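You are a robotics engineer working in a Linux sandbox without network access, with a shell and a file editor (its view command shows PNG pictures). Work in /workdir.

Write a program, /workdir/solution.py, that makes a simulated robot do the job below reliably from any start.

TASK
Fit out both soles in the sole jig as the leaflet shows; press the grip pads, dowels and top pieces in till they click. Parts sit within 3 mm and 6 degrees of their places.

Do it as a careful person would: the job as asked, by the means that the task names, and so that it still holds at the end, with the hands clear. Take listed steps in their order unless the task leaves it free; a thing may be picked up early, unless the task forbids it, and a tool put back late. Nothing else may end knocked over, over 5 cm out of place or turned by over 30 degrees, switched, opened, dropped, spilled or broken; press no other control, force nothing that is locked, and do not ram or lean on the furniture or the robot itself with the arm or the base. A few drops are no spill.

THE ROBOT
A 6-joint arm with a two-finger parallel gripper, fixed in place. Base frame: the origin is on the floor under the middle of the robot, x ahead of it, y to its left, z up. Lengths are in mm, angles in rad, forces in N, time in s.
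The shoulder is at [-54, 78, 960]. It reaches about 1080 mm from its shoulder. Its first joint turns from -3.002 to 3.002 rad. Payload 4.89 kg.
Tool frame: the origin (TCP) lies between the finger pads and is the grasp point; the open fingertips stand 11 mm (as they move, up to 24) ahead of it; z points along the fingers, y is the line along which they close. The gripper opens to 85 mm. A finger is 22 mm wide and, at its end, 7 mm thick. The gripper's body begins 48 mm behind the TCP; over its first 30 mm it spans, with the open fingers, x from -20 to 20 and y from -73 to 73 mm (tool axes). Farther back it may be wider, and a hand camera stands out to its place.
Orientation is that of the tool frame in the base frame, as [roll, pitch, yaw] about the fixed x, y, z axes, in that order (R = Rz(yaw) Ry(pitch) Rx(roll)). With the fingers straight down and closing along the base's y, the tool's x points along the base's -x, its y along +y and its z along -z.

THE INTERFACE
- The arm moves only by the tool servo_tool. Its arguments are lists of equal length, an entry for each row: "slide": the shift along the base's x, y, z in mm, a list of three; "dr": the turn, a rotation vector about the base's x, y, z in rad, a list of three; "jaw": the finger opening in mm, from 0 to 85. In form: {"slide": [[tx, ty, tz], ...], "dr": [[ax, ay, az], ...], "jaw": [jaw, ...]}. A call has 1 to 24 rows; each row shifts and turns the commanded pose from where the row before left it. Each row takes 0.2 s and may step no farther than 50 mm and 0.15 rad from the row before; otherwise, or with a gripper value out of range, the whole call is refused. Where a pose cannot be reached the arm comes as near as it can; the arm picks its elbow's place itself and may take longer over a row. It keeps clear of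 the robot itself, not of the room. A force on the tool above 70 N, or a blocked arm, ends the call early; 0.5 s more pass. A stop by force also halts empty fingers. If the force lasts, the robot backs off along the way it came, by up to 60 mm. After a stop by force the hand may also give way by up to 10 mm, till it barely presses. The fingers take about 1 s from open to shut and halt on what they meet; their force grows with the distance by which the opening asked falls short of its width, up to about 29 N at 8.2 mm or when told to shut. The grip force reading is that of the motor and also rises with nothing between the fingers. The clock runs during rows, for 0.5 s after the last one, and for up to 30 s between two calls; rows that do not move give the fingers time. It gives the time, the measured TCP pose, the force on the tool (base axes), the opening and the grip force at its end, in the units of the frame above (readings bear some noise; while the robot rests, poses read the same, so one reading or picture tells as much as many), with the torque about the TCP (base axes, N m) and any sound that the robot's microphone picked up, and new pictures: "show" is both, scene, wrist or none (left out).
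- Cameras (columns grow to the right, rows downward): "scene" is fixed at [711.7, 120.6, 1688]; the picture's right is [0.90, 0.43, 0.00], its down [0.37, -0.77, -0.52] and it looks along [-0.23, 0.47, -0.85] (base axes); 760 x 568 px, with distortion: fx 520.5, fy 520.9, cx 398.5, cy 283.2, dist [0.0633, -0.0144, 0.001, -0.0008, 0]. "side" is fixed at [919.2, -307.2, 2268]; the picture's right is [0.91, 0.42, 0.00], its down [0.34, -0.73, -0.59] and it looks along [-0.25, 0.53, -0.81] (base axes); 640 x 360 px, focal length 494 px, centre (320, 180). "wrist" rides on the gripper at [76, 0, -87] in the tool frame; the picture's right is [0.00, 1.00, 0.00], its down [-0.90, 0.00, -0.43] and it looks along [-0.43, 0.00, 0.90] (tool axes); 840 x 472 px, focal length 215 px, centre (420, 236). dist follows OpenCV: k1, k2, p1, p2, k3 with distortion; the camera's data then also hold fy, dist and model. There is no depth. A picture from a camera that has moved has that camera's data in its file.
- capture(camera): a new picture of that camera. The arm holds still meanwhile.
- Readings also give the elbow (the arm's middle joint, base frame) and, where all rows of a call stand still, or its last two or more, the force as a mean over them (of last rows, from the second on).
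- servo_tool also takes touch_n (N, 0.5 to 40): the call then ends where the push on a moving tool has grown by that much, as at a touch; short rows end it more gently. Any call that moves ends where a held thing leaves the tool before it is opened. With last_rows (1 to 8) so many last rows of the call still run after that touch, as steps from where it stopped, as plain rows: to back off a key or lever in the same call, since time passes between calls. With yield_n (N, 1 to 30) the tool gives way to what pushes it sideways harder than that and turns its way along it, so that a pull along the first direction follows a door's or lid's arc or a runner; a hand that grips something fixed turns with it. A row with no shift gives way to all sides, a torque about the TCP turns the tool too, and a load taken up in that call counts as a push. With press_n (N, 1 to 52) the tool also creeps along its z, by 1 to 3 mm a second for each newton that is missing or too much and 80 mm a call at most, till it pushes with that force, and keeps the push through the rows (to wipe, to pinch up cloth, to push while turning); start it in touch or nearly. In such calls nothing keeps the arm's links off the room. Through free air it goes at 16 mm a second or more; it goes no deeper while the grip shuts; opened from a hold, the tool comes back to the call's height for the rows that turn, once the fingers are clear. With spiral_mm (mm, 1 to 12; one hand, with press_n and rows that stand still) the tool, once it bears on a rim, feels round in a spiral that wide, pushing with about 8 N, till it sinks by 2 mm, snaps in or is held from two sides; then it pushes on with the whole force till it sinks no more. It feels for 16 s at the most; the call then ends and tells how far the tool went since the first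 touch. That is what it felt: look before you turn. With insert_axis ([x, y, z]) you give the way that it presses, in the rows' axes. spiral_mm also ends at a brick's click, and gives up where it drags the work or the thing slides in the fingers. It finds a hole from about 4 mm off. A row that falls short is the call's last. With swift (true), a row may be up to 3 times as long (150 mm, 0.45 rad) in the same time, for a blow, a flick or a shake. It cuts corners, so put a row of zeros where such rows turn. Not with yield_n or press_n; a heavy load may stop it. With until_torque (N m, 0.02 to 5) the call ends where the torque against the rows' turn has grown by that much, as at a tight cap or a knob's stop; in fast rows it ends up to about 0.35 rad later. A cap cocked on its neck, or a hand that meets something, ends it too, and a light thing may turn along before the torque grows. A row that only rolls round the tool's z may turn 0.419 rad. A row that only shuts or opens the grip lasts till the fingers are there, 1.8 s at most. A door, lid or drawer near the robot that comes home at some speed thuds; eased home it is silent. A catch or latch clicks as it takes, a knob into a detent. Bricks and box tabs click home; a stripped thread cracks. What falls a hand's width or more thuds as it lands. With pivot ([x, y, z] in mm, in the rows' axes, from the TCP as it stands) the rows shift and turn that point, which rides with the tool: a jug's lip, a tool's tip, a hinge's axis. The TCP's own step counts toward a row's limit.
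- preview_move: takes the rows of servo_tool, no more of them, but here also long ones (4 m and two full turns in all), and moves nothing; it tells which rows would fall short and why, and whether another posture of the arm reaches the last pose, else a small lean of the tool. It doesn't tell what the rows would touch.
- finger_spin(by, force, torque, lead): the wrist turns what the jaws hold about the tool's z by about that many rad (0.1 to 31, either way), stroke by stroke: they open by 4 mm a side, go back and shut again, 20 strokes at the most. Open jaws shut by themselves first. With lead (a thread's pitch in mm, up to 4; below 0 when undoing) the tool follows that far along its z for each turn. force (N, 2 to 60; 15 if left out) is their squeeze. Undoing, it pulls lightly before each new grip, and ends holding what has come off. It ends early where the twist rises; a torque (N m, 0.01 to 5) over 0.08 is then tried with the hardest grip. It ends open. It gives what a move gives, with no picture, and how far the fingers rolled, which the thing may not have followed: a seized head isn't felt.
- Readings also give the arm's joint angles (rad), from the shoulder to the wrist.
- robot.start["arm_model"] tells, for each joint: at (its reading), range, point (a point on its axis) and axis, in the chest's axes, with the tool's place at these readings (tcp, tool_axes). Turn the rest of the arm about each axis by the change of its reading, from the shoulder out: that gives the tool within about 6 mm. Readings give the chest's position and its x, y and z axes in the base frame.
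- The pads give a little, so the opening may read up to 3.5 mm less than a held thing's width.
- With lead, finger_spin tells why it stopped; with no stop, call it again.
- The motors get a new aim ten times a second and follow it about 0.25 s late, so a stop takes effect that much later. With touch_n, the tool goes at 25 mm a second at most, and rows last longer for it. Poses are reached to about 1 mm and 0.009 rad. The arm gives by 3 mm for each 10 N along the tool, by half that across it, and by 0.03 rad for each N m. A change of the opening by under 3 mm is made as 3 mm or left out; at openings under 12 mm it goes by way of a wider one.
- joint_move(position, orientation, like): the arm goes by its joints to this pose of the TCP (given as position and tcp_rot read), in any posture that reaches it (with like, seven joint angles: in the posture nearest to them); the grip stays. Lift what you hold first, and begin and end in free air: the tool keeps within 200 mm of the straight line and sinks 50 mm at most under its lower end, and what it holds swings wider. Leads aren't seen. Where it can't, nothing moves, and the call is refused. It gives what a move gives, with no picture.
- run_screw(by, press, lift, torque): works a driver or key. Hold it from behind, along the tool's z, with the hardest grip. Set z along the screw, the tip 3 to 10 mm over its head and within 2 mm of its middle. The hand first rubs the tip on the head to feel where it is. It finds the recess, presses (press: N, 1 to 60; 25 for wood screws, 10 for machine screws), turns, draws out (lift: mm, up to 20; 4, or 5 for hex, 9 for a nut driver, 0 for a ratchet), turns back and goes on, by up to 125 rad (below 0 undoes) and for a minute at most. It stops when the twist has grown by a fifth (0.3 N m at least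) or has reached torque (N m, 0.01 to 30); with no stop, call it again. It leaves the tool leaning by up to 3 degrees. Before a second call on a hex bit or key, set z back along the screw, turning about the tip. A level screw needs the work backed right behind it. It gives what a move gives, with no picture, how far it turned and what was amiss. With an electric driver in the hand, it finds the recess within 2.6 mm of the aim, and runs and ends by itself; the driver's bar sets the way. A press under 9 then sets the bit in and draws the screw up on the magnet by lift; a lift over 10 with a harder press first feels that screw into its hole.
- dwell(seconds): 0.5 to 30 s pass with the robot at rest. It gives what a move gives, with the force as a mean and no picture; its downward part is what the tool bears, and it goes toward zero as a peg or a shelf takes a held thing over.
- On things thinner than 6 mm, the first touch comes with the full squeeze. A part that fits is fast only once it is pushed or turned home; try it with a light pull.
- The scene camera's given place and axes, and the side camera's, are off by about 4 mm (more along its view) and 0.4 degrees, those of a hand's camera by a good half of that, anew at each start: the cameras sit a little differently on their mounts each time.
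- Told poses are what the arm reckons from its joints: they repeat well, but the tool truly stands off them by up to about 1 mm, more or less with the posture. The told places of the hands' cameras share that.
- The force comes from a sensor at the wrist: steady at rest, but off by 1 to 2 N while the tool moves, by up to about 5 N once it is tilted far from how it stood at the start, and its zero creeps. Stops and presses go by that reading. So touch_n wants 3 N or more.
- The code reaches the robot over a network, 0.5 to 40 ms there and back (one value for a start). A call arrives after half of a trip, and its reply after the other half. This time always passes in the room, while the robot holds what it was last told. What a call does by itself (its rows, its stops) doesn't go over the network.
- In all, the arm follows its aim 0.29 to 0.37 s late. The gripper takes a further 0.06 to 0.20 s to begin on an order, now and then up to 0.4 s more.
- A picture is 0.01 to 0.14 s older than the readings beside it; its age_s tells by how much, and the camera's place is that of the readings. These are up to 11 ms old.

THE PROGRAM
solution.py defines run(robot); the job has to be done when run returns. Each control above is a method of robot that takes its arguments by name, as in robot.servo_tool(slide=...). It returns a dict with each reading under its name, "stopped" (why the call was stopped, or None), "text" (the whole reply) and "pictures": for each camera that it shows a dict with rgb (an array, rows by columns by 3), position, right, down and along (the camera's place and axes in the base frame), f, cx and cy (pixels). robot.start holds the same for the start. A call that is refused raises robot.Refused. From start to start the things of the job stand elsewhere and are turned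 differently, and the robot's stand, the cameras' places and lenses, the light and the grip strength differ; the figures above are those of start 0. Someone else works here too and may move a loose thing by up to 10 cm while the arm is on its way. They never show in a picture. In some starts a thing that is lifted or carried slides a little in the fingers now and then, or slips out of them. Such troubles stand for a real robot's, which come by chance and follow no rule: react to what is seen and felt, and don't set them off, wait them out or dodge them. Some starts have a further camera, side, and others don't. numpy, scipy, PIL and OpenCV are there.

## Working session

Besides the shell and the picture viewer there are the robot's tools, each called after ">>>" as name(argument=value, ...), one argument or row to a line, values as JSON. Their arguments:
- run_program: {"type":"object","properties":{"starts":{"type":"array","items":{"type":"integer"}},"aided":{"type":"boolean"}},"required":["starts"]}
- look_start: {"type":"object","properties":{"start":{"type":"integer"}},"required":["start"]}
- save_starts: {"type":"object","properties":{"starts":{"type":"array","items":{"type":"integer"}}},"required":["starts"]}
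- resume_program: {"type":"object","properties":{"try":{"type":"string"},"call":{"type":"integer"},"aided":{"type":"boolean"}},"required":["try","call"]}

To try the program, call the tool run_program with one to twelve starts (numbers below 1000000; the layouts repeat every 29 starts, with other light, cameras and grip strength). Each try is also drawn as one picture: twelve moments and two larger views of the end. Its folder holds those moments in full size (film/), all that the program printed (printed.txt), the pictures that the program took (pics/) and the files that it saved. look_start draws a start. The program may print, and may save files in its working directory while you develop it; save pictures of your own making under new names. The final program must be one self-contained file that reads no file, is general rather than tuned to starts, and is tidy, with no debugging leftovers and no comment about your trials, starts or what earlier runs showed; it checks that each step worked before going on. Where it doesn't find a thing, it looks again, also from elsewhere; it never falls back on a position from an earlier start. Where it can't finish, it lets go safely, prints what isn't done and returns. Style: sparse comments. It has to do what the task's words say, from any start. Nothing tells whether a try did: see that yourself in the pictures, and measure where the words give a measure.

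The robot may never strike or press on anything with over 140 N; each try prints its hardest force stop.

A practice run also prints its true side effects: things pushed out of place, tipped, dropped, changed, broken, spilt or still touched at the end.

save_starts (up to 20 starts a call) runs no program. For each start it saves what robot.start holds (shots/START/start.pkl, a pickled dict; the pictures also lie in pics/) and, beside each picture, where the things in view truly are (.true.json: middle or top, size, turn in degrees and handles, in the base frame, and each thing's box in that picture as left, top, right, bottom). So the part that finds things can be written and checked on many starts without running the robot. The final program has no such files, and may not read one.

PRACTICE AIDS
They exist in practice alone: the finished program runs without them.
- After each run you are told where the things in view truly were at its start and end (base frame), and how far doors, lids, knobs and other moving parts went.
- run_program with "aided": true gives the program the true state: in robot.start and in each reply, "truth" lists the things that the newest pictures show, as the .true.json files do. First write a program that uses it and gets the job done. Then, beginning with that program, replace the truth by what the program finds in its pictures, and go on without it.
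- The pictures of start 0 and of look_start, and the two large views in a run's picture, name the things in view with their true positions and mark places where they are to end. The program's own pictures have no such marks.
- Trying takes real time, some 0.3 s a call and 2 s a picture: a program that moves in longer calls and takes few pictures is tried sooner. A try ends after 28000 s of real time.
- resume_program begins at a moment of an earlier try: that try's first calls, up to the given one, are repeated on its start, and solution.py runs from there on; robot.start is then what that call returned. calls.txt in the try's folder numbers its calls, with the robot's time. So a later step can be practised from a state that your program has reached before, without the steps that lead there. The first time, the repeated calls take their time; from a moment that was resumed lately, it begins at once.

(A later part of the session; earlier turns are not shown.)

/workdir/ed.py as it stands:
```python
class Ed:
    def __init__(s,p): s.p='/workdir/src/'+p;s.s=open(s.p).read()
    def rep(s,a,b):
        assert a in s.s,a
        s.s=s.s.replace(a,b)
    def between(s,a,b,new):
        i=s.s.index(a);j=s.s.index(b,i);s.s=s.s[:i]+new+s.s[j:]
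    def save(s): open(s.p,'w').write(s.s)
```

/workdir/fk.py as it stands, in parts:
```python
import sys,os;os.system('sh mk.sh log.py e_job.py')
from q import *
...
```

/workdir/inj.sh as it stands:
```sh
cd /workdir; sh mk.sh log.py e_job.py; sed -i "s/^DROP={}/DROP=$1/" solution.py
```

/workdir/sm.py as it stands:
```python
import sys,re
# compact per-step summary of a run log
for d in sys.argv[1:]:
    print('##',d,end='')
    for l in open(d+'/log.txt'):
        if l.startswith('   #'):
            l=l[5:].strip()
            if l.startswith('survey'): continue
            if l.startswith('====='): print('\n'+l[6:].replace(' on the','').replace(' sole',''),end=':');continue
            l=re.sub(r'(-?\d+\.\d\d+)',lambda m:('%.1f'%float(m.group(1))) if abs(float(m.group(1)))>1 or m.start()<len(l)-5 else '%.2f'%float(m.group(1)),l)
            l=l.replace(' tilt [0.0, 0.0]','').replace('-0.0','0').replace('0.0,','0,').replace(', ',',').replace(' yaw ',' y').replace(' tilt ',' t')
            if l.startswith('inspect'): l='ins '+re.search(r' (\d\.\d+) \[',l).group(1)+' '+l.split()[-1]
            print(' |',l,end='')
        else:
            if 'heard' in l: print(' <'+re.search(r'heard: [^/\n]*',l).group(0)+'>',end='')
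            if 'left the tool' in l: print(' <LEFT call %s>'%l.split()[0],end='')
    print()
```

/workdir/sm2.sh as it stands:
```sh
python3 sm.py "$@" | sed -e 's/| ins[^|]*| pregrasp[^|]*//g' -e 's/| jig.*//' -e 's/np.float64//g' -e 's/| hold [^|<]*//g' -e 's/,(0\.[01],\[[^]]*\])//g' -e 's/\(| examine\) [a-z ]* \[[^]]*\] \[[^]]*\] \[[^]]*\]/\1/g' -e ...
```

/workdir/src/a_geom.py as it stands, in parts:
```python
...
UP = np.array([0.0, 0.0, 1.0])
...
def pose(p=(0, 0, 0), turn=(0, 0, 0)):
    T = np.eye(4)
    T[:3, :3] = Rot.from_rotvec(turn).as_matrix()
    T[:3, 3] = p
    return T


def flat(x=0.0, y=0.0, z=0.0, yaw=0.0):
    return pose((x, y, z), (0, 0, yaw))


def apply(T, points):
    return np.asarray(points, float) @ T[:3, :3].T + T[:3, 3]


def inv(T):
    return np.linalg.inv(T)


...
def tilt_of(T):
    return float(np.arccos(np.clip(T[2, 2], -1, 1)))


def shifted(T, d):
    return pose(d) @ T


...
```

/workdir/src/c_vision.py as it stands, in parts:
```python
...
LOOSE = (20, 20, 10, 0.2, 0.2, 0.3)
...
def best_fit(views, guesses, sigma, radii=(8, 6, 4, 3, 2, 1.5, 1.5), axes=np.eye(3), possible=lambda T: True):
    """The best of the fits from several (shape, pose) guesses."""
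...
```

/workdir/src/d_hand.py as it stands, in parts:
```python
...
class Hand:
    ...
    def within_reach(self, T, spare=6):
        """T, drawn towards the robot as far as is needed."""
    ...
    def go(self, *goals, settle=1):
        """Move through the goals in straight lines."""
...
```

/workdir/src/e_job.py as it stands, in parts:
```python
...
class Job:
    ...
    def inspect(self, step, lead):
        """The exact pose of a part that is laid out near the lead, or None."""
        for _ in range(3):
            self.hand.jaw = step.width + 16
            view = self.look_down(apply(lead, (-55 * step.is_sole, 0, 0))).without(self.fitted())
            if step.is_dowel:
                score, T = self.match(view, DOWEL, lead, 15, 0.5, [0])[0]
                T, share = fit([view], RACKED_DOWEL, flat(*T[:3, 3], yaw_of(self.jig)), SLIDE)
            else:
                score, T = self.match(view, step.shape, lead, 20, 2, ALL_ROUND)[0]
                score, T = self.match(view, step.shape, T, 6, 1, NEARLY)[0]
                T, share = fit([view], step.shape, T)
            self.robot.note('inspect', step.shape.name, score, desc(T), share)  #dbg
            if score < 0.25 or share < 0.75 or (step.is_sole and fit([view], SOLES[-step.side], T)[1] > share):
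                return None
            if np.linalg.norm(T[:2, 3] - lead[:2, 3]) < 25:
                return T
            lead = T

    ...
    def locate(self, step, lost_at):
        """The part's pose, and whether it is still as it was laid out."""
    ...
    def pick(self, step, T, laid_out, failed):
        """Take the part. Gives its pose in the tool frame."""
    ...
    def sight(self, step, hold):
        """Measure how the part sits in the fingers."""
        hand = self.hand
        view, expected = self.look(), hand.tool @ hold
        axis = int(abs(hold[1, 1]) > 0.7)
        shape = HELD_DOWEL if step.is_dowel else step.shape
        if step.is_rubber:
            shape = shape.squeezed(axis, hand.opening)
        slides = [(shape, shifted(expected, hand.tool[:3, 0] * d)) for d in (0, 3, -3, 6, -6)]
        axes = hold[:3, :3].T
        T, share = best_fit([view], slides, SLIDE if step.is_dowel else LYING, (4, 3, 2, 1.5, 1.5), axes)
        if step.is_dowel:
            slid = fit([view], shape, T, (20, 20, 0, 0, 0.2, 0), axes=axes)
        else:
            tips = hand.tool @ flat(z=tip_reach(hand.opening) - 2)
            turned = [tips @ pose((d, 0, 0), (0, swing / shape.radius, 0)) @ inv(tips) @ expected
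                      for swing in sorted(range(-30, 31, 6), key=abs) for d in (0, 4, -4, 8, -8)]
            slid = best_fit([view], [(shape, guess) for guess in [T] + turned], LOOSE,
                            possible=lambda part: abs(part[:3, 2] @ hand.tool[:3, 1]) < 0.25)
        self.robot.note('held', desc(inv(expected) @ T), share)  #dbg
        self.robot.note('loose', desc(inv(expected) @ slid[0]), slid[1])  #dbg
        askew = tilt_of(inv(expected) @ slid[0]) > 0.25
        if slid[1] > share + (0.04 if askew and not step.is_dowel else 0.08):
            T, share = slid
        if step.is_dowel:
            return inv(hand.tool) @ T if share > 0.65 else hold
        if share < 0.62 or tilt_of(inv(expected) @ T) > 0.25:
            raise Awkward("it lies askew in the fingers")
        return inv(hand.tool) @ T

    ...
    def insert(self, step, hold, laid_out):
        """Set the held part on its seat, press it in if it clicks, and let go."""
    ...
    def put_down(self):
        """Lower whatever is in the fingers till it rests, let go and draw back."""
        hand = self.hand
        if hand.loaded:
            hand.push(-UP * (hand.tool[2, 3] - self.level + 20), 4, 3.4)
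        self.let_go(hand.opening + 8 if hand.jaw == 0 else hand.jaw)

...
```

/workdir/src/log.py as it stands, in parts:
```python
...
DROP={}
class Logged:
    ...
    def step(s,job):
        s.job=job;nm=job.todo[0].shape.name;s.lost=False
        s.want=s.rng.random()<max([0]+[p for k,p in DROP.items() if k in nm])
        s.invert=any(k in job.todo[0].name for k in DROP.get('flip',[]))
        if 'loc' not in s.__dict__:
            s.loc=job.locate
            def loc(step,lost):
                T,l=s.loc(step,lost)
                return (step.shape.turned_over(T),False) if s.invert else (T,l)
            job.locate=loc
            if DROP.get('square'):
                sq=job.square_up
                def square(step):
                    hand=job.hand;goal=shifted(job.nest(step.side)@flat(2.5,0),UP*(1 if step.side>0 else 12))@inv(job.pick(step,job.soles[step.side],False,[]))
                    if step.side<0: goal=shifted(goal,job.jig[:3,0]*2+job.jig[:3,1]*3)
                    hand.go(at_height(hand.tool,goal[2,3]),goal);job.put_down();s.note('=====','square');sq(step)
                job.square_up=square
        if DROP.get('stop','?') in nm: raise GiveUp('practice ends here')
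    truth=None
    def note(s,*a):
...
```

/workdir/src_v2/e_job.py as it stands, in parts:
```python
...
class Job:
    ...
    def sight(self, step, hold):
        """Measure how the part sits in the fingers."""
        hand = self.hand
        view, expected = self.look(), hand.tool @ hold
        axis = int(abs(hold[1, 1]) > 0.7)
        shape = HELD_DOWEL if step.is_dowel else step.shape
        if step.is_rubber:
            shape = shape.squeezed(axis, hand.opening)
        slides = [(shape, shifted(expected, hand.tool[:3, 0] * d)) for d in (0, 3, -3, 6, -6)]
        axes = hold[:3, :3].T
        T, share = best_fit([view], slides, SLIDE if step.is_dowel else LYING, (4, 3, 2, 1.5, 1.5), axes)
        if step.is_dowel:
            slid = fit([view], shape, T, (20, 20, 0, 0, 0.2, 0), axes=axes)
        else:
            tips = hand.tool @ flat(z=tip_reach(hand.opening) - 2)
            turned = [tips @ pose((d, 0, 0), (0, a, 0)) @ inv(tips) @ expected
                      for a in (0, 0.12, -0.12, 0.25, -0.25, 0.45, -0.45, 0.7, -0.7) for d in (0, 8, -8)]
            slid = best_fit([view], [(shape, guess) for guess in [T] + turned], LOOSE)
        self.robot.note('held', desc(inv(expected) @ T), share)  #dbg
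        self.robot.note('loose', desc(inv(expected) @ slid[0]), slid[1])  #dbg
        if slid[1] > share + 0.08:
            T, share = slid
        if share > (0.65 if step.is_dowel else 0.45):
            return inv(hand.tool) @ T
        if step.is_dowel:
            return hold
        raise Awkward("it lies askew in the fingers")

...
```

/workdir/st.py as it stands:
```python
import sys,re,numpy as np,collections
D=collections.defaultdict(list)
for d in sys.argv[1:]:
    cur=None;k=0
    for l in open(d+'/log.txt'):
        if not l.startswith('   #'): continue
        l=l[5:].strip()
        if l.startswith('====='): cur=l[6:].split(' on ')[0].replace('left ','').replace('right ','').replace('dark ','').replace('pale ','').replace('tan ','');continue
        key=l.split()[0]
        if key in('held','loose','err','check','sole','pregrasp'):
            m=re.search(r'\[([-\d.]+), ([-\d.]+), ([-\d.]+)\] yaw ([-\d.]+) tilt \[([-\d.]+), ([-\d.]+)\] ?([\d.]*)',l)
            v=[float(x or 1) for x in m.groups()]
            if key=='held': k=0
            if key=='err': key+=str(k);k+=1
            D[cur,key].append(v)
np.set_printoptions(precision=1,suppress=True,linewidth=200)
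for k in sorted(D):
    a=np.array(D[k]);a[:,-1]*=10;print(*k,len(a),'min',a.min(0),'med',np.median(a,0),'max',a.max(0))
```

```bash
cd /workdir; python3 - <<'E'
from ed import Ed
e=Ed('e_job.py')
e.between("            turned = [tips @ pose((d, 0, 0)","        self.robot.note('held'",'''            turned = [tips @ pose((d, 0, 0), (0, a, 0)) @ inv(tips) @ expected for a, d in itertools.product(
                sorted(np.linspace(-0.24, 0.24, 9 if step.is_sole else 5), key=abs), (0, 4, -4, 8, -8))]
            slid = best_fit([view], [(shape, guess) for guess in [T] + turned], LOOSE,
                            possible=lambda part: tilt_of(inv(expected) @ part) < 0.27)
''')
e.rep('''        askew = tilt_of(inv(expected) @ slid[0]) > 0.25
        if slid[1] > share + (0.04 if askew and not step.is_dowel else 0.08):
''','''        if slid[1] > share + 0.08:
''')
e.rep("if share < 0.62 or tilt_of(inv(expected) @ T) > 0.25:","if share < 0.62:")
e.rep('''            if step.is_dowel:
                ray =''','''            if step.is_dowel or touched > step.rim + 1:  # the touch tells its height better than the picture
                ray =''')
e.save()
E
sed -n '/def sight/,/def gap/p' src/e_job.py; cat > h7.py <<'E'
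import glob,re,collections,sys
C=collections.Counter();R=collections.Counter();Dp=collections.Counter()
for d in sorted(glob.glob('runs/0*')):
    if int(d[5:8])<int(sys.argv[1]): continue
    try: L=open(d+'/log.txt').read().split('\n')
    except: continue
    k=0;inj=False
    for l in L:
        if '# =====' in l: nm=l.split('=====')[1].split(' on the')[0].split()[-1]
        if '# hold' in l: k=0;C[nm]+=1;inj=False
        if 'INJECT' in l: inj=True
        if 'left the tool' in l and not inj: Dp[nm]+=1
        if '# held' in l:
            k+=1
            if k==2: R[nm]+=1;print(d,nm)
print(C,R,Dp,sep='\n')
E
python3 h7.py 20
```

```text
    def sight(self, step, hold):
        """Measure how the part sits in the fingers."""
        hand = self.hand
        view, expected = self.look(), hand.tool @ hold
        axis = int(abs(hold[1, 1]) > 0.7)
        shape = HELD_DOWEL if step.is_dowel else step.shape
        if step.is_rubber:
            shape = shape.squeezed(axis, hand.opening)
        slides = [(shape, shifted(expected, hand.tool[:3, 0] * d)) for d in (0, 3, -3, 6, -6)]
        axes = hold[:3, :3].T
        T, share = best_fit([view], slides, SLIDE if step.is_dowel else LYING, (4, 3, 2, 1.5, 1.5), axes)
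        if step.is_dowel:
            slid = fit([view], shape, T, (20, 20, 0, 0, 0.2, 0), axes=axes)
        else:
            tips = hand.tool @ flat(z=tip_reach(hand.opening) - 2)
            turned = [tips @ pose((d, 0, 0), (0, a, 0)) @ inv(tips) @ expected for a, d in itertools.product(
                sorted(np.linspace(-0.24, 0.24, 9 if step.is_sole else 5), key=abs), (0, 4, -4, 8, -8))]
            slid = best_fit([view], [(shape, guess) for guess in [T] + turned], LOOSE,
                            possible=lambda part: tilt_of(inv(expected) @ part) < 0.27)
        self.robot.note('held', desc(inv(expected) @ T), share)  #dbg
        self.robot.note('loose', desc(inv(expected) @ slid[0]), slid[1])  #dbg
        if slid[1] > share + 0.08:
            T, share = slid
        if step.is_dowel:
            return inv(hand.tool) @ T if share > 0.65 else hold
        if share < 0.62:
            raise Awkward("it lies askew in the fingers")
        return inv(hand.tool) @ T

    def gap(self, step, hold):
runs/020_start11 pad
runs/021_start16 lift
runs/021_start16 lift
runs/021_start16 lift
runs/021_start16 lift
runs/021_start16 lift
runs/023_start21 piece
runs/029_start26 pad
runs/029_start27 pad
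runs/032_start40 pad
runs/032_start43 pad
runs/032_start46 pad
Counter({'lift': 191, 'dowel': 142, 'pad': 106, 'sole': 99, 'piece': 64, 'square': 10})
Counter({'pad': 6, 'lift': 5, 'piece': 1})
Counter({'lift': 9, 'pad': 9, 'piece': 1, 'sole': 1, 'dowel': 1})
```

```bash
cd /workdir; sh sm2.sh runs/032_start{40,43,46} runs/029_start27 | grep -E '^grip.*held.*held' | sed -e 's/| check 0 [^|]*//g' -e 's/| underside[^|]*//g' | cut -c1-700; python3 st.py runs/032_* | grep -E "^(grip|top|lift|sole) .*(held|loose|err0|err1)"
```

```text
grip pad right: | held [-1.6,0.1,0] y-1.3 0.7 | loose [-0.1,0.5,1.3] y-1.1 t[-0.1,1.4] 1 | err [-0.5,0.1,8.6] | err [-0.5,0,4.2] | held [0,0,0] y0 1 | loose [-0.2,0.2,-0.3] y-0.7 t[0.2,1.5] 1 | err [0.2,0.3,8.8] | err [0.2,-0.2,2.6] <heard: snap > | err [-0.3,0.1,0.3] | check 0.9 [-0.2,0,1] y1.1 0.96 
grip pad right: | held [-0.5,-0.9,0] y-0.5 0.75 | loose [0.4,-0.6,1.2] y-1 t[-0.1,1.3] 0.98 | err [-0.5,-0.1,9.4] | err [-0.5,-0.1,4.2] | held [-0.1,0.1,0] y0.2 0.98 | loose [-0.1,-0.1,-0.2] y0.5 t[0.2,-0.8] 0.98 | err [0,0,8.9] | err [-0.2,-0.3,1.8] <heard: snap > | err [-0.6,-0.1,0.4] | check 0.9 [-0.1,0.1,0.4] y0.8 1 
grip pad right: | held [-0.3,0.1,0] y0 0.87 | loose [0.3,0.3,1.1] y-0.8 t[-0.1,1.7] 0.98 | err [-0.2,-0.4,8.6] | err [-0.3,-0.4,4.5] | held [0,0,0] y-0.1 0.98 | loose [0,-0.2,0] y0.5 t[0,-1.4] 1 | err [0.2,0.3,9.6] | err [-0.5,-0.2,2.2] <heard: snap > | err [-0.1,-0.3,0.9] | check 0.8 [-0.1,0.1,0.2] y1.4 0.99 
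grip pad left: | INJECT 5 15 | !! a move was stopped | hunt [(0.7,[81,-250]),(0.5,[60,-215])] | examine y165.4 t[-24.4,-3.1] 0.9 in jig [ 60.1 -214.2 7.8] TRUE [62,-215,1] t25 | plan ((1.8),'[-14,0,15.4] y0',50,7,'fit') | held [0.8,-0.7,0] y0.8 0.71 | loose [2.2,-1.8,2.7] y4.7 t[-1.2,-12.6] 0.91 | err [0.4,0.4,9.3] | err [0.3,0.4,8.8] | held [-0.6,-0.2,0.1] y-0.4 t[-0.1,0] 0.84 | loose [-1.3,0.5,-2.4] y-4.4 t[2.4,10.7] 0.94 | err [0.4,0.1,8.8] | err [0.3,0.2,3.2] <heard: snap> | err [-0.1,0.1,-0.2] | check 0.8 [-0.2,0,1.2] y-0.4 0.8 
grip pad err0 27 min [-0.5 -0.7  8.3 -0.3 -0.3 -0.3 10. ] med [-0.1  0.   9.2  0.  -0.   0.  10. ] max [ 0.4  0.7  9.6  0.5  0.3  0.4 10. ]
grip pad err1 27 min [-0.7 -0.8  0.6 -0.3 -0.2 -0.3 10. ] med [-0.2 -0.1  1.3  0.  -0.   0.  10. ] max [ 0.2  0.4  4.5  0.5  0.3  0.5 10. ]
grip pad held 27 min [-1.6 -0.9  0.  -1.3 -0.  -0.   7. ] med [-0.5 -0.1  0.  -0.1  0.   0.   8.8] max [ 1.5  0.6  0.   0.2 -0.  -0.  10. ]
grip pad loose 27 min [-0.6 -0.8 -0.3 -1.3 -1.  -3.   9.3] med [-0.1 -0.2  0.5 -0.4  0.1  0.3  9.8] max [ 0.4  0.6  1.3  0.7  0.5  3.2 10. ]
lift err0 72 min [-0.8 -0.8 12.2 -0.5 -0.4 -0.3 10. ] med [-0.  -0.  19.  -0.1  0.   0.  10. ] max [ 0.6  0.7 25.7  0.4  0.4  0.4 10. ]
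lift err1 72 min [-0.5 -0.5 -0.4 -0.5 -0.4 -0.3 10. ] med [ 0.2 -0.1  0.1 -0.1  0.   0.  10. ] max [ 0.7  0.6  1.1  0.4  0.4  0.4 10. ]
lift held 72 min [-0.6 -0.6  0.  -0.6 -0.  -0.   7.1] med [ 0.1  0.1  0.  -0.1  0.   0.   9.4] max [ 5.9  0.7  0.   0.9 -0.   0.   9.8]
lift loose 72 min [-0.6 -0.6 -0.7 -0.7 -2.4 -0.8  8.7] med [ 0.   0.1 -0.  -0.1 -0.2  0.1  9.6] max [ 6.2  0.8  0.6  0.7  1.4  1.1 10. ]
sole err0 24 min [-0.5 -0.7 10.5 -0.3 -0.4 -0.4 10. ] med [-0.   0.1 11.1  0.  -0.1 -0.  10. ] max [ 0.3  0.8 11.7  0.2  0.2  0.4 10. ]
sole err1 24 min [-0.6 -0.4 -0.3 -0.4 -0.3 -0.4 10. ] med [ 0.   0.1  0.2  0.  -0.2  0.  10. ] max [ 0.4  0.6  0.8  0.2  0.1  0.4 10. ]
sole held 24 min [-0.3 -0.4 -0.  -0.3 -0.  -0.   4.9] med [ 0.1  0.1  0.  -0.1  0.   0.   9.8] max [ 2.6  0.8  0.5  0.1 -0.   0.  10. ]
sole loose 24 min [-0.3 -0.4 -4.  -0.2 -0.1 -0.4  9.1] med [ 0.1  0.2 -0.1 -0.1  0.2  0.1  9.9] max [ 1.4  0.7  0.5  0.   4.4  0.5 10. ]
top piece err0 24 min [-0.5 -0.5  6.2 -0.4 -0.3 -0.1 10. ] med [ 0.1  0.1  7.1  0.1  0.   0.1 10. ] max [ 0.6  0.5  7.8  0.4  0.4  0.4 10. ]
top piece err1 24 min [-0.1 -0.4 -0.5 -0.4 -0.3 -0.4 10. ] med [ 0.4  0.1  0.8  0.1  0.   0.1 10. ] max [ 0.8  0.7  1.6  0.4  0.4  0.3 10. ]
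top piece held 27 min [-1.6 -0.6 -0.1 -0.7 -0.  -0.   7.1] med [0.2 0.1 0.  0.  0.  0.  8.6] max [ 0.9  0.8  0.2  0.9 -0.   0.2  9.9]
top piece loose 27 min [ -9.8  -0.6  -9.4  -2.4 -48.4  -9.8   8. ] med [-0.1 -0.  -0.3 -0.1 -0.6  0.1  9.2] max [1.2 1.2 4.4 4.4 2.3 3.4 9.8]
```

```bash
cd /workdir; python3 - <<'E'
s=open('/workdir/src/log.py').read()
s=s.replace("        if DROP.get('stop','?') in nm","""        if s.rng.random()<max([0]+[p for k,p in DROP.get('shove',{}).items() if k in nm]):
            st=job.todo[0];hand=job.hand
            with contextlib.suppress(Trouble):
                T,l=job.locate(st,None)
                if l:
                    job.leads[st.shape].insert(0,T);others=[o for sh,L in job.leads.items() for o in L if o is not T]
                    for _ in range(300):
                        a=s.rng.uniform(0,6.3);d=s.rng.uniform(30,100)*np.array([np.cos(a),np.sin(a),0]);p=apply(inv(job.jig),T[:3,3]+d)
                        if p[0]>-190+60*st.is_sole and abs(p[1])>150 and all(np.linalg.norm((o[:3,3]-T[:3,3]-d)[:2])>(40 if st.is_dowel else 62) for o in others): break
                    job.pick(st,T,l,[]);hand.go(shifted(hand.tool,UP*28),hand.within_reach(shifted(hand.tool,UP*28+d)@flat(yaw=s.rng.uniform(-.4,.4))))
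                    s.note('SHOVED',apply(inv(job.jig),T[:3,3]).round(),p.round())
            job.put_down()
        if DROP.get('stop','?') in nm""")
open('/workdir/src/log.py','w').write(s)
E
sh inj.sh "{'shove':{'sole':.5,'pad':.5,'dowel':.2,'lift':.3,'top':.5}}"; python3 -c "import solution"
```

```text
(no output)
```

>>> run_program(
  starts=[48,49,50,51,52,53],
  aided=true,
)

```text
start 48: the program ran to its end; ended at 877 s after 767 calls; force stops 0; side effects: none; picture: runs/033_start48/film.png
truly, at the start (base frame, mm): left sole middle [186.0, 875.0, 767.0], turned 30.0 degrees; dark heel lift middle [558.0, 413.0, 763.0], turned 47.0 degrees; pale heel lift middle [435.0, 416.0, 763.0], turned 47.0 degrees; tan heel lift middle [614.0, 472.0, 763.0], turned 47.0 degrees; right sole middle [127.0, 977.0, 767.0], turned 30.0 degrees; dark heel lift middle [547.0, 535.0, 763.0], turned 47.0 degrees; pale heel lift middle [625.0, 350.0, 763.0], turned 47.0 degrees; tan heel lift middle [502.0, 353.0, 763.0], turned 47.0 degrees; heel dowel middle [654.0, 409.0, 763.0], turned -43.0 degrees; heel dowel middle [680.0, 436.0, 763.0], turned -43.0 degrees; rubber top piece middle [569.0, 290.0, 764.0], turned 47.0 degrees; grip pad middle [628.0, 575.0, 760.0], turned -43.0 degrees; heel dowel middle [682.0, 383.0, 763.0], turned -43.0 degrees; heel dowel middle [708.0, 410.0, 763.0], turned -43.0 degrees; rubber top piece middle [491.0, 476.0, 764.0], turned 47.0 degrees; grip pad middle [715.0, 493.0, 760.0], turned -43.0 degrees
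truly, at the end (base frame, mm): left sole middle [325.0, 709.0, 767.0], turned 45.0 degrees; dark heel lift middle [353.0, 553.0, 775.0], turned 45.0 degrees; pale heel lift middle [354.0, 553.0, 781.0], turned 45.0 degrees; tan heel lift middle [262.0, 644.0, 787.0], turned 45.0 degrees; right sole middle [419.0, 615.0, 767.0], turned 45.0 degrees; dark heel lift middle [262.0, 644.0, 775.0], turned 45.0 degrees; pale heel lift middle [262.0, 644.0, 781.0], turned 45.0 degrees; tan heel lift middle [354.0, 553.0, 787.0], turned 45.0 degrees; rubber top piece middle [353.0, 553.0, 795.0], turned 45.0 degrees; grip pad middle [364.0, 748.0, 772.0], turned 46.0 degrees; rubber top piece middle [262.0, 644.0, 795.0], turned 44.0 degrees; grip pad middle [459.0, 654.0, 772.0], turned 45.0 degrees; leaflet middle [640.0, 812.0, 873.0], turned -39.0 degrees; heel parts board middle [587.0, 444.0, 750.0], turned -43.0 degrees
grip pad on the right sole: the fingers met something; trying again
grip pad on the right sole: the fingers met something; trying again
grip pad on the right sole: the fingers met something; trying again
grip pad on the right sole: the fingers met something; trying again
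grip pad on the right sole: the fingers met something; trying again
grip pad on the right sole: the fingers met something; trying again
grip pad on the right sole: the fingers met something; trying again
grip pad on the right sole: it has to be laid in the open first; trying again

start 49: the program ran to its end; ended at 459 s after 343 calls; force stops 0; side effects: none; picture: runs/033_start49/film.png
truly, at the start (base frame, mm): left sole middle [116.0, 743.0, 767.0], turned 42.0 degrees; dark heel lift middle [487.0, 363.0, 763.0], turned 39.0 degrees; pale heel lift middle [366.0, 383.0, 763.0], turned 39.0 degrees; tan heel lift middle [551.0, 414.0, 763.0], turned 39.0 degrees; right sole middle [36.0, 830.0, 767.0], turned 42.0 degrees; dark heel lift middle [494.0, 486.0, 763.0], turned 39.0 degrees; pale heel lift middle [545.0, 291.0, 763.0], turned 39.0 degrees; tan heel lift middle [423.0, 312.0, 763.0], turned 39.0 degrees; heel dowel middle [582.0, 345.0, 763.0], turned -51.0 degrees; heel dowel middle [612.0, 369.0, 763.0], turned -51.0 degrees; rubber top piece middle [481.0, 240.0, 764.0], turned 39.0 degrees; grip pad middle [579.0, 514.0, 760.0], turned -51.0 degrees; heel dowel middle [606.0, 316.0, 763.0], turned -51.0 degrees; heel dowel middle [635.0, 340.0, 763.0], turned -51.0 degrees; rubber top piece middle [430.0, 435.0, 764.0], turned 39.0 degrees; grip pad middle [654.0, 420.0, 760.0], turned -51.0 degrees
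truly, at the end (base frame, mm): left sole middle [290.0, 673.0, 767.0], turned 45.0 degrees; dark heel lift middle [487.0, 363.0, 763.0], turned 39.0 degrees; pale heel lift middle [366.0, 383.0, 763.0], turned 39.0 degrees; tan heel lift middle [551.0, 414.0, 763.0], turned 39.0 degrees; right sole middle [384.0, 580.0, 767.0], turned 45.0 degrees; dark heel lift middle [494.0, 486.0, 763.0], turned 39.0 degrees; pale heel lift middle [545.0, 291.0, 763.0], turned 39.0 degrees; tan heel lift middle [423.0, 312.0, 763.0], turned 39.0 degrees; heel dowel middle [236.0, 618.0, 779.0], turned -52.0 degrees; heel dowel middle [305.0, 502.0, 787.0], turned -55.0 degrees; rubber top piece middle [481.0, 240.0, 764.0], turned 39.0 degrees; grip pad middle [423.0, 619.0, 772.0], turned 46.0 degrees; heel dowel middle [329.0, 526.0, 779.0], turned -52.0 degrees; heel dowel middle [217.0, 600.0, 779.0], turned -53.0 degrees; rubber top piece middle [430.0, 435.0, 764.0], turned 39.0 degrees; grip pad middle [329.0, 713.0, 772.0], turned 43.0 degrees
grip pad on the left sole: a move was stopped; trying again
grip pad on the left sole: it has to be laid in the open first; trying again
dowel on the right sole: it is not on its seat; trying again
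Stopped: it was not found. Not done: dowel on the right sole; dark lift on the left sole; dark lift on the right sole; pale lift on the left sole; pale lift on the right sole; tan lift on the left sole; tan lift on the right sole; top piece on the left sole; top piece on the right sole

start 50: the program ran to its end; ended at 875 s after 675 calls; force stops 0; side effects: none; picture: runs/033_start50/film.png
truly, at the start (base frame, mm): left sole middle [149.0, 831.0, 767.0], turned 72.0 degrees; dark heel lift middle [524.0, 373.0, 763.0], turned 50.0 degrees; pale heel lift middle [401.0, 370.0, 763.0], turned 50.0 degrees; tan heel lift middle [577.0, 435.0, 763.0], turned 50.0 degrees; right sole middle [37.0, 867.0, 767.0], turned 72.0 degrees; dark heel lift middle [507.0, 495.0, 763.0], turned 50.0 degrees; pale heel lift middle [595.0, 313.0, 763.0], turned 50.0 degrees; tan heel lift middle [471.0, 310.0, 763.0], turned 50.0 degrees; heel dowel middle [621.0, 374.0, 763.0], turned -40.0 degrees; heel dowel middle [645.0, 403.0, 763.0], turned -40.0 degrees; rubber top piece middle [542.0, 251.0, 764.0], turned 50.0 degrees; grip pad middle [586.0, 538.0, 760.0], turned -40.0 degrees; heel dowel middle [650.0, 349.0, 763.0], turned -40.0 degrees; heel dowel middle [674.0, 378.0, 763.0], turned -40.0 degrees; rubber top piece middle [454.0, 432.0, 764.0], turned 50.0 degrees; grip pad middle [677.0, 461.0, 760.0], turned -40.0 degrees
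truly, at the end (base frame, mm): left sole middle [290.0, 674.0, 767.0], turned 45.0 degrees; dark heel lift middle [228.0, 609.0, 775.0], turned 45.0 degrees; pale heel lift middle [319.0, 517.0, 781.0], turned 45.0 degrees; tan heel lift middle [319.0, 517.0, 787.0], turned 45.0 degrees; right sole middle [383.0, 580.0, 767.0], turned 45.0 degrees; dark heel lift middle [319.0, 517.0, 775.0], turned 45.0 degrees; pale heel lift middle [228.0, 609.0, 781.0], turned 45.0 degrees; tan heel lift middle [227.0, 608.0, 787.0], turned 44.0 degrees; rubber top piece middle [227.0, 609.0, 795.0], turned 45.0 degrees; grip pad middle [329.0, 713.0, 772.0], turned 45.0 degrees; rubber top piece middle [318.0, 517.0, 795.0], turned 44.0 degrees; grip pad middle [423.0, 619.0, 772.0], turned 45.0 degrees; leaflet middle [606.0, 798.0, 873.0], turned -39.0 degrees; heel parts board middle [552.0, 405.0, 750.0], turned -40.0 degrees
grip pad on the right sole: the grip missed; trying again
tan lift on the left sole: a move was stopped; trying again

start 51: the program ran to its end; ended at 632 s after 441 calls; force stops 0; side effects: none; picture: runs/033_start51/film.png
truly, at the start (base frame, mm): left sole middle [135.0, 810.0, 767.0], turned 41.0 degrees; dark heel lift middle [535.0, 373.0, 763.0], turned 41.0 degrees; pale heel lift middle [412.0, 390.0, 763.0], turned 41.0 degrees; tan heel lift middle [597.0, 427.0, 763.0], turned 41.0 degrees; right sole middle [58.0, 899.0, 767.0], turned 41.0 degrees; dark heel lift middle [537.0, 497.0, 763.0], turned 41.0 degrees; pale heel lift middle [595.0, 304.0, 763.0], turned 41.0 degrees; tan heel lift middle [472.0, 320.0, 763.0], turned 41.0 degrees; heel dowel middle [630.0, 359.0, 763.0], turned -49.0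 degrees; heel dowel middle [659.0, 384.0, 763.0], turned -49.0 degrees; rubber top piece middle [532.0, 250.0, 764.0], turned 41.0 degrees; grip pad middle [621.0, 527.0, 760.0], turned -49.0 degrees; heel dowel middle [655.0, 330.0, 763.0], turned -49.0 degrees; heel dowel middle [683.0, 355.0, 763.0], turned -49.0 degrees; rubber top piece middle [475.0, 443.0, 764.0], turned 41.0 degrees; grip pad middle [700.0, 436.0, 760.0], turned -49.0 degrees
truly, at the end (base frame, mm): left sole middle [325.0, 709.0, 767.0], turned 45.0 degrees; dark heel lift middle [262.0, 645.0, 775.0], turned 45.0 degrees; pale heel lift middle [355.0, 552.0, 781.0], turned 45.0 degrees; tan heel lift middle [355.0, 552.0, 787.0], turned 45.0 degrees; right sole middle [419.0, 615.0, 767.0], turned 45.0 degrees; dark heel lift middle [355.0, 552.0, 775.0], turned 45.0 degrees; pale heel lift middle [262.0, 644.0, 781.0], turned 45.0 degrees; tan heel lift middle [262.0, 644.0, 787.0], turned 45.0 degrees; rubber top piece middle [262.0, 645.0, 795.0], turned 45.0 degrees; grip pad middle [364.0, 749.0, 772.0], turned 45.0 degrees; rubber top piece middle [355.0, 552.0, 795.0], turned 45.0 degrees; grip pad middle [459.0, 654.0, 772.0], turned 46.0 degrees; leaflet middle [653.0, 804.0, 873.0], turned -42.0 degrees; heel parts board middle [567.0, 401.0, 750.0], turned -49.0 degrees
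tan lift on the right sole: the grip missed; trying again

start 52: the program ran to its end; ended at 264 s after 179 calls; force stops 0; side effects: none; picture: runs/033_start52/film.png
truly, at the start (base frame, mm): left sole middle [198.0, 888.0, 767.0], turned 31.0 degrees; dark heel lift middle [617.0, 497.0, 763.0], turned 42.0 degrees; pale heel lift middle [494.0, 510.0, 763.0], turned 42.0 degrees; tan heel lift middle [677.0, 552.0, 763.0], turned 42.0 degrees; right sole middle [138.0, 989.0, 767.0], turned 31.0 degrees; dark heel lift middle [615.0, 620.0, 763.0], turned 42.0 degrees; pale heel lift middle [679.0, 429.0, 763.0], turned 42.0 degrees; tan heel lift middle [556.0, 442.0, 763.0], turned 42.0 degrees; heel dowel middle [712.0, 486.0, 763.0], turned -48.0 degrees; heel dowel middle [740.0, 512.0, 763.0], turned -48.0 degrees; rubber top piece middle [618.0, 374.0, 764.0], turned 42.0 degrees; grip pad middle [698.0, 654.0, 760.0], turned -48.0 degrees; heel dowel middle [738.0, 458.0, 763.0], turned -48.0 degrees; heel dowel middle [766.0, 483.0, 763.0], turned -48.0 degrees; rubber top piece middle [554.0, 565.0, 764.0], turned 42.0 degrees; grip pad middle [780.0, 565.0, 760.0], turned -48.0 degrees
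truly, at the end (base frame, mm): left sole middle [396.0, 780.0, 767.0], turned 45.0 degrees; dark heel lift middle [617.0, 497.0, 763.0], turned 42.0 degrees; pale heel lift middle [494.0, 510.0, 763.0], turned 42.0 degrees; tan heel lift middle [677.0, 552.0, 763.0], turned 42.0 degrees; right sole middle [64.0, 983.0, 765.0], turned 25.0 degrees; dark heel lift middle [615.0, 620.0, 763.0], turned 42.0 degrees; pale heel lift middle [679.0, 429.0, 763.0], turned 42.0 degrees; tan heel lift middle [556.0, 442.0, 763.0], turned 42.0 degrees; heel dowel middle [712.0, 486.0, 763.0], turned -48.0 degrees; heel dowel middle [740.0, 512.0, 763.0], turned -48.0 degrees; rubber top piece middle [618.0, 374.0, 764.0], turned 42.0 degrees; grip pad middle [698.0, 654.0, 760.0], turned -48.0 degrees; heel dowel middle [738.0, 458.0, 763.0], turned -48.0 degrees; heel dowel middle [766.0, 483.0, 763.0], turned -48.0 degrees; rubber top piece middle [554.0, 565.0, 764.0], turned 42.0 degrees; grip pad middle [780.0, 565.0, 760.0], turned -48.0 degrees
right sole: there is no room for the fingers; trying again
right sole: there is no room for the fingers; trying again
right sole: there is no room for the fingers; trying again
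right sole: there is no room for the fingers; trying again
right sole: there is no room for the fingers; trying again
right sole: there is no room for the fingers; trying again
right sole: there is no room for the fingers; trying again
right sole: there is no room for the fingers; trying again
right sole: there is no room for the fingers; trying again
right sole: there is no room for the fingers; trying again
Stopped: it would not go in. Not done: right sole; grip pad on the left sole; grip pad on the right sole; dowel on the left sole; dowel on the left sole; dowel on the right sole; dowel on the right sole; dark lift on the left sole; dark lift on the right sole; pale lift on the left sole; pale lift on the right sole; tan lift on the left sole; tan lift on the right sole; top piece on the left sole; top piece on the right sole

start 53: the program ran to its end; ended at 428 s after 299 calls; force stops 0; side effects: none; picture: runs/033_start53/film.png
truly, at the start (base frame, mm): left sole middle [219.0, 762.0, 767.0], turned 49.0 degrees; dark heel lift middle [606.0, 380.0, 763.0], turned 39.0 degrees; pale heel lift middle [484.0, 400.0, 763.0], turned 39.0 degrees; tan heel lift middle [669.0, 431.0, 763.0], turned 39.0 degrees; right sole middle [131.0, 840.0, 767.0], turned 49.0 degrees; dark heel lift middle [611.0, 503.0, 763.0], turned 39.0 degrees; pale heel lift middle [663.0, 308.0, 763.0], turned 39.0 degrees; tan heel lift middle [542.0, 328.0, 763.0], turned 39.0 degrees; heel dowel middle [700.0, 363.0, 763.0], turned -51.0 degrees; heel dowel middle [730.0, 387.0, 763.0], turned -51.0 degrees; rubber top piece middle [600.0, 257.0, 764.0], turned 39.0 degrees; grip pad middle [697.0, 531.0, 760.0], turned -51.0 degrees; heel dowel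 middle [724.0, 333.0, 763.0], turned -51.0 degrees; heel dowel middle [754.0, 357.0, 763.0], turned -51.0 degrees; rubber top piece middle [548.0, 451.0, 764.0], turned 39.0 degrees; grip pad middle [772.0, 438.0, 760.0], turned -51.0 degrees
truly, at the end (base frame, mm): left sole middle [396.0, 709.0, 767.0], turned 45.0 degrees; dark heel lift middle [606.0, 380.0, 763.0], turned 39.0 degrees; pale heel lift middle [484.0, 400.0, 763.0], turned 39.0 degrees; tan heel lift middle [687.0, 436.0, 763.0], turned 61.0 degrees; right sole middle [490.0, 617.0, 767.0], turned 45.0 degrees; dark heel lift middle [613.0, 508.0, 763.0], turned 26.0 degrees; pale heel lift middle [663.0, 308.0, 763.0], turned 39.0 degrees; tan heel lift middle [542.0, 328.0, 763.0], turned 39.0 degrees; heel dowel middle [342.0, 654.0, 779.0], turned -51.0 degrees; heel dowel middle [423.0, 550.0, 778.0], turned -40.0 degrees; rubber top piece middle [600.0, 257.0, 764.0], turned 39.0 degrees; grip pad middle [530.0, 655.0, 772.0], turned 46.0 degrees; heel dowel middle [435.0, 563.0, 779.0], turned -51.0 degrees; heel dowel middle [324.0, 636.0, 779.0], turned -52.0 degrees; rubber top piece middle [548.0, 451.0, 764.0], turned 39.0 degrees; grip pad middle [435.0, 749.0, 772.0], turned 46.0 degrees
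dowel on the right sole: it was not felt on its seat; trying again
dowel on the right sole: it was not felt on its seat; trying again
dowel on the right sole: the grip missed; trying again
dowel on the right sole: it was not felt on its seat; trying again
dowel on the right sole: the grip missed; trying again
dowel on the right sole: it was not felt on its seat; trying again
dowel on the right sole: the grip missed; trying again
dowel on the right sole: it was not felt on its seat; trying again
dowel on the right sole: the grip missed; trying again
dowel on the right sole: it was not felt on its seat; trying again
Stopped: it would not go in. Not done: dowel on the right sole; dark lift on the left sole; dark lift on the right sole; pale lift on the left sole; pale lift on the right sole; tan lift on the left sole; tan lift on the right sole; top piece on the left sole; top piece on the right sole
```

```bash
cd /workdir; cat > sm3.sh <<'E'
sh sm2.sh "$@" | grep -E '!!|##|SHOV' | sed -e 's/| check 0 [^|]*//g' -e 's/| underside[^|]*//g' -e 's/| hunt \[\(([^)]*)\)[^|]*/| hunt \1 /g' -e 's/| held [^|]*| loose[^|]*/| S /g' -e 's/| check -0[^|]*//g'
E
sh sm3.sh runs/033_start{48,49,52,53} | cut -c1-1150
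```

```text
## runs/033_start48 
left: | SHOVED [ 18. 281. 10.] [ 55. 209. 10.] | ins 0.1 0.22 | ins 0.7 0.74 | ins 0.7 0.75 | ins 0.6 0.22 | ins 0.7 0.73 | ins 0.6 0.19 | hunt (0.6,[53,402]) | examine y29.1 t[1.5,-3.3] 0.7 in jig [ 48.1 395.1 9.8] | examine y51.6 t[-7.6,-4.2] 1 in jig [ 54 220.1 8.4 ] TRUE [55,222,4] t9 | S | err [0.3,0.2,10.8] | err [0.3,0.6,-0.1] | check 0.8 [0.7,0.5,-0.3] y-0.1 0.99
right: | ins 0.7 0.98 | plan ((0.6),'[-37.7,0,6.6] y180 t[22.3,0]',53,16,'fit') | pregrasp [-0.4,0.1,0] y-0.1 0.98 | SHOVED [ 48. 398. 10.] [124. 453. 10.] | ins 0.6 0.99 | plan ((0.5),'[-35.9,0,6.2] y180 t[16.9,0]',53,16,'fit') | pregrasp [-0.3,-0.1,0] y-0.1 0.97 | S | err [-0.1,0.2,10.9] | err [0.2,0.3,0.6] | check 0.9 [0.8,0.3,0] y-0.2 0.99
grip pad left: | SHOVED [ 122. -362. 4.] [ 101. -314. 4.] | ins 0.3 0.26 | S | err [0,-0.1,8.9] | err [0.2,-0.4,1.6] <heard: snap > | err [0.3,-0.2,0] | check 0.9 [-0.1,0,0.2] y1 1 
grip pad right: | ins 0.8 0.6 | ins 0.8 0.51 | hunt (0.7,[103,-317]) | examine y131.5 t[-16.9,-9.3] 1 in jig [ 98.1 -315.1 -0.1] TRUE [101,-316,-6] t18 | plan ((1.7),'[-4.2,-0.4,18.4] y0 t[11.4,0]',50,16,'fit') | !! the fingers met something | hunt (0.9,[100,-317]) | examine y131.5 t[-16,-9.8] 1 in jig [ 98.2 -315.1 -0.1] TRUE [101,-316,-6] t18 | plan ((1.6),'[-2.1,-0.4,17.7] y-180 t[5.7,0]',50,16,'fit') | !! the fingers met something | hunt (0.9,[101,-315]) | examine y131.6 t[-16.7,-9.1] 1 in jig [ 98.3 -315 0.1] TRUE [101,-316,-6] t18 | plan ((2.5),'[-5.1,-0.7,18.5] y0 t[-5.7,0]',50,16,'fit') | !! the fingers met something | hunt (0.9,[100,-316]) | examine y131.6 t[-17.2,-8.7] 0.9 in jig [ 98.2 -315.1 0.3] TRUE [101,-316,-6] t18 | plan ((2.4),'[-8,-0.2,18.6] y-180 t[22.3,0]',50,16,'fit') | !! the fingers met something | hunt (0.9,[100,-316]) | examine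 y131.6 t[-16.3,-8.6] 1 in jig [ 98.2 -315 0.3 ] TRUE [101,-316,-6] t18 | plan ((2.6),'[-2.1,-0.1,16.9] y180 t[5.7,0]',50,16,'fit') | !! the fingers met something | hunt (0.9,[100,-317]) | examine y131.3 t[-16.3,-8.7] 1 in jig [ 98.2 -314.9 -0.3] TRUE [101,-316,-6] t18 | plan ((3),'[-
dowel right: | SHOVED [ 20. -378. 15.] [ -23. -458. 15.] | ins 0 0 | S | err [-0.2,0,10] | err [-0.4,-0.3,5.6] <heard: snap> | err [1.3,0,-5.3] | plugged 1.2 TRUE [-76,-64,17] t2
tan lift left: | SHOVED [-128. -310. 4.] [-183. -300. 4.] | ins 0.4 0.26 | S | err [-0.1,-0.3,12.5] | err [-0.1,-0.3,0] | check 0.9 [-0.1,-0.2,-0.1] y0 0.95
top piece right: | SHOVED [-125. -402. 7.] [-122. -438. 7.] | ins 0.5 0.34 | ins 0.7 0.35 | ins 0.7 0.43 | hunt (0.7,[-124,-437]) | examine y53.8 t[16.9,-15.8] 0.9 in jig [-122.8 -441.6 -3] TRUE [-123,-440,-7] t24 | plan ((1.1),'[0,0,10.6] y90',62,16,'fit') | S | err [-0.1,-0.2,6.8] | err [0.2,-0.4,0.7] <heard: snap > | err [0.6,-0.5,-0.7] | check 0.9 [-0.4,0.1,-0.2] y0 0.98 | final [-0.7,-0.4,0] y-0.3 | final [-0.6,0.6,0] y-0.3
## runs/033_start49 
right: | SHOVED [-68. 358. 10.] [-10. 355. 10.] | ins 0.4 0.1 | ins 0.1 0.06 | S | err [-0.4,0,11.3] | err [0.4,0.3,0.8] | check 0.8 [0.4,0.4,-0.5] y0.3 0.96
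grip pad left: <LEFT call 77> | !! a move was stopped | hunt (0.7,[62,-1]) | examine y34.2 t[-0.1,1.1] 1 in jig [62.5 -1.1 -2.7] TRUE [63,-1,-8] t0 | plan ((3.2),'[0,0,7.2] y-90',80,5,'move') | !! it has to be laid in the open first | hunt (0.8,[-186,2]) | examine y135.1 t[1.4,1.8] 1 in jig [-183.7 0.6 -10.6] TRUE [-184,0,-16] t0 | plan ((1.2),'[4.1,0,17.5] y0 t[-11.4,0]',50,16,'fit') | S | err [-0.8,-0.3,8.9] | err [-0.9,-0.1,3] <heard: snap > | err [-0.9,0,-1.2] | check 0.9 [0.3,0.1,0.5] y-1.4 0.98 
grip pad right: | SHOVED [ 91. -251. 4.] [ 98. -290. 4.] | ins 0.6 0.28 | ins 0.9 0.67 | ins 0.9 0.68 | hunt (0.9,[103,-289]) | examine y131.9 t[8.8,-12.2] 1 in jig [ 98.5 -291.4 3.5] TRUE [99,-290,-2] t16 | S | err [-0.3,0.3,9.3] | err [-0.6,0,0.6] <heard: snap > | err [-0.4,-0.1,-1] | check 0.9 [0.1,0,0.4] y0.6 0.99 
dowel right: | SHOVED [ 11. -376. 15.] [ -28. -386. 15.] | ins 0 0 | S | err [0.2,0.2,10.4] | err [0.9,0,-1.4] | err [2.1,-0.2,-9.3] | plugged 0.3 TRUE [-111,-65,25] t0 | !! it is not on its seat | plugged 0.3 TRUE [-111,-65,25] t0 | hunt (0.1,[80,-200]) | hunt (0.1,[46,-168]) | hunt (0.1,[-133,-173]) | hunt (0.1,[-68,611]) | hunt (0.1,[187,-167]) | hunt (0.4,[319,-65]) | examine y3.4 t[54.9,-16.5] 0.2 in jig [310.5 -53.1 -18. ] | examine y-177 t[41.4,12.3] 0.4 in jig [271.4 -82.7 29.1] | examine y-12.5 t[-50,21.6] 0.5 in jig [233.6 39.1 35.5] | hunt (0.1,[176,443]) 
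## runs/033_start52 
right: | ins 0.6 0.99 | plan ((0.8),'[-39.5,0,6.7] y180 t[27.5,0]',53,16,'fit') | pregrasp [-0.2,0,0] y-0.1 0.99 | SHOVED [-34. 398. 10.] [-90. 451. 10.] | ins 0.3 0.31 | ins 0 0.12 | ins 0.6 0.27 | ins 0.4 0.28 | ins 0.6 0.52 | ins 0.4 0.22 | hunt (0.7,[-94,453]) | examine y24.4 t[5.3,3.6] 1 in jig [-90.8 445.7 7.8] TRUE [-92,445,3] t7 | !! there is no room for the fingers | hunt (0.7,[-87,449]) | examine y24.5 t[5.4,3.4] 1 in jig [-90.7 445.8 7.9] TRUE [-92,445,3] t7 | !! there is no room for the fingers | hunt (0.7,[-91,449]) | examine y24.4 t[5.3,3.3] 1 in jig [-90.8 445.9 7.7] TRUE [-92,445,3] t7 | !! there is no room for the fingers | hunt (0.7,[-87,449]) | examine y24.4 t[5.3,3.6] 1 in jig [-90.7 445.6 7.9] TRUE [-92,445,3] t7 | !! there is no room for the fingers | hunt (0.7,[-87,449]) | examine y24.4 t[5.4,3.5] 1 in jig [-91 445.6 7.9] TRUE [-92,445,3] t7 | !! there is no room for the fingers | hunt (0.7,[-87,449]) | examine y24.5 t[5.4,3.5] 1 in jig [-90.7 445.8 7.9] TRUE [-92,445,3] t7 | !! there is no room for the fingers | hunt (0.7,[-87,449]) | examine y24.4 t[5.3,3.5] 1 in jig [-90.7 445.8 7.7] TRUE [-92,445,3] t7 | !
## runs/033_start53 
grip pad left: | SHOVED [ 86. -273. 4.] [ 52. -281. 4.] | ins 0.5 0.34 | S | err [-0.3,-0.3,9.1] | err [-0.2,-0.4,2] <heard: snap > | err [-0.5,-0.1,0.2] | check 0.9 [0.1,0,0.6] y0.7 0.98 
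dowel right: | SHOVED [ 7. -398. 15.] [ -32. -387. 15.] | ins 0 0 | S | err [-0.1,-0.4,10.1] | err [0.2,-0.3,-1.8] | err [1.8,-0.2,-9.6] | plugged 1.4 TRUE [-95,-64,16] t62 | pressed -4.6 | !! it was not felt on its seat | plugged 1.3 TRUE [-95,-64,16] t62 | plugged 1.4 TRUE [-95,-64,16] t62 | pressed -4.5 | !! it was not felt on its seat | plugged 1.3 TRUE [-95,-64,16] t62 | plan ((0.8),'[0,0,12.9] y90',8,16,'fit') | !! the grip missed | plugged 1.3 TRUE [-93,-64,15] t68 | plugged 1.4 TRUE [-93,-64,15] t68 | pressed -4.5 | !! it was not felt on its seat | plugged 1.4 TRUE [-93,-64,15] t68 | plan ((1),'[0,0,12.9] y-90',8,16,'fit') | !! the grip missed | plugged 1.4 TRUE [-93,-64,15] t68 | plugged 1.3 TRUE [-93,-64,15] t68 | pressed -4.2 | !! it was not felt on its seat | plugged 1.3 TRUE [-93,-64,15] t68 | plan ((1.3),'[-7.1,0,15.1] y-180 t[16.9,0]',8,16,'fit') | !! the grip missed | plugged 1.3 TRUE [-93,-64,15] t68 | plugged 1.4 TRUE [-93,-64,15] t68 | pressed -4.6 | !! it was not felt on its seat | plugged 1.4 TRUE [-93,-64,15] t68 | plan ((1.5),'[0,0,12.9] y-180',8,16,'fit') | !! the grip missed | plugged 1.3 TRUE [-93,-64,15] t
```

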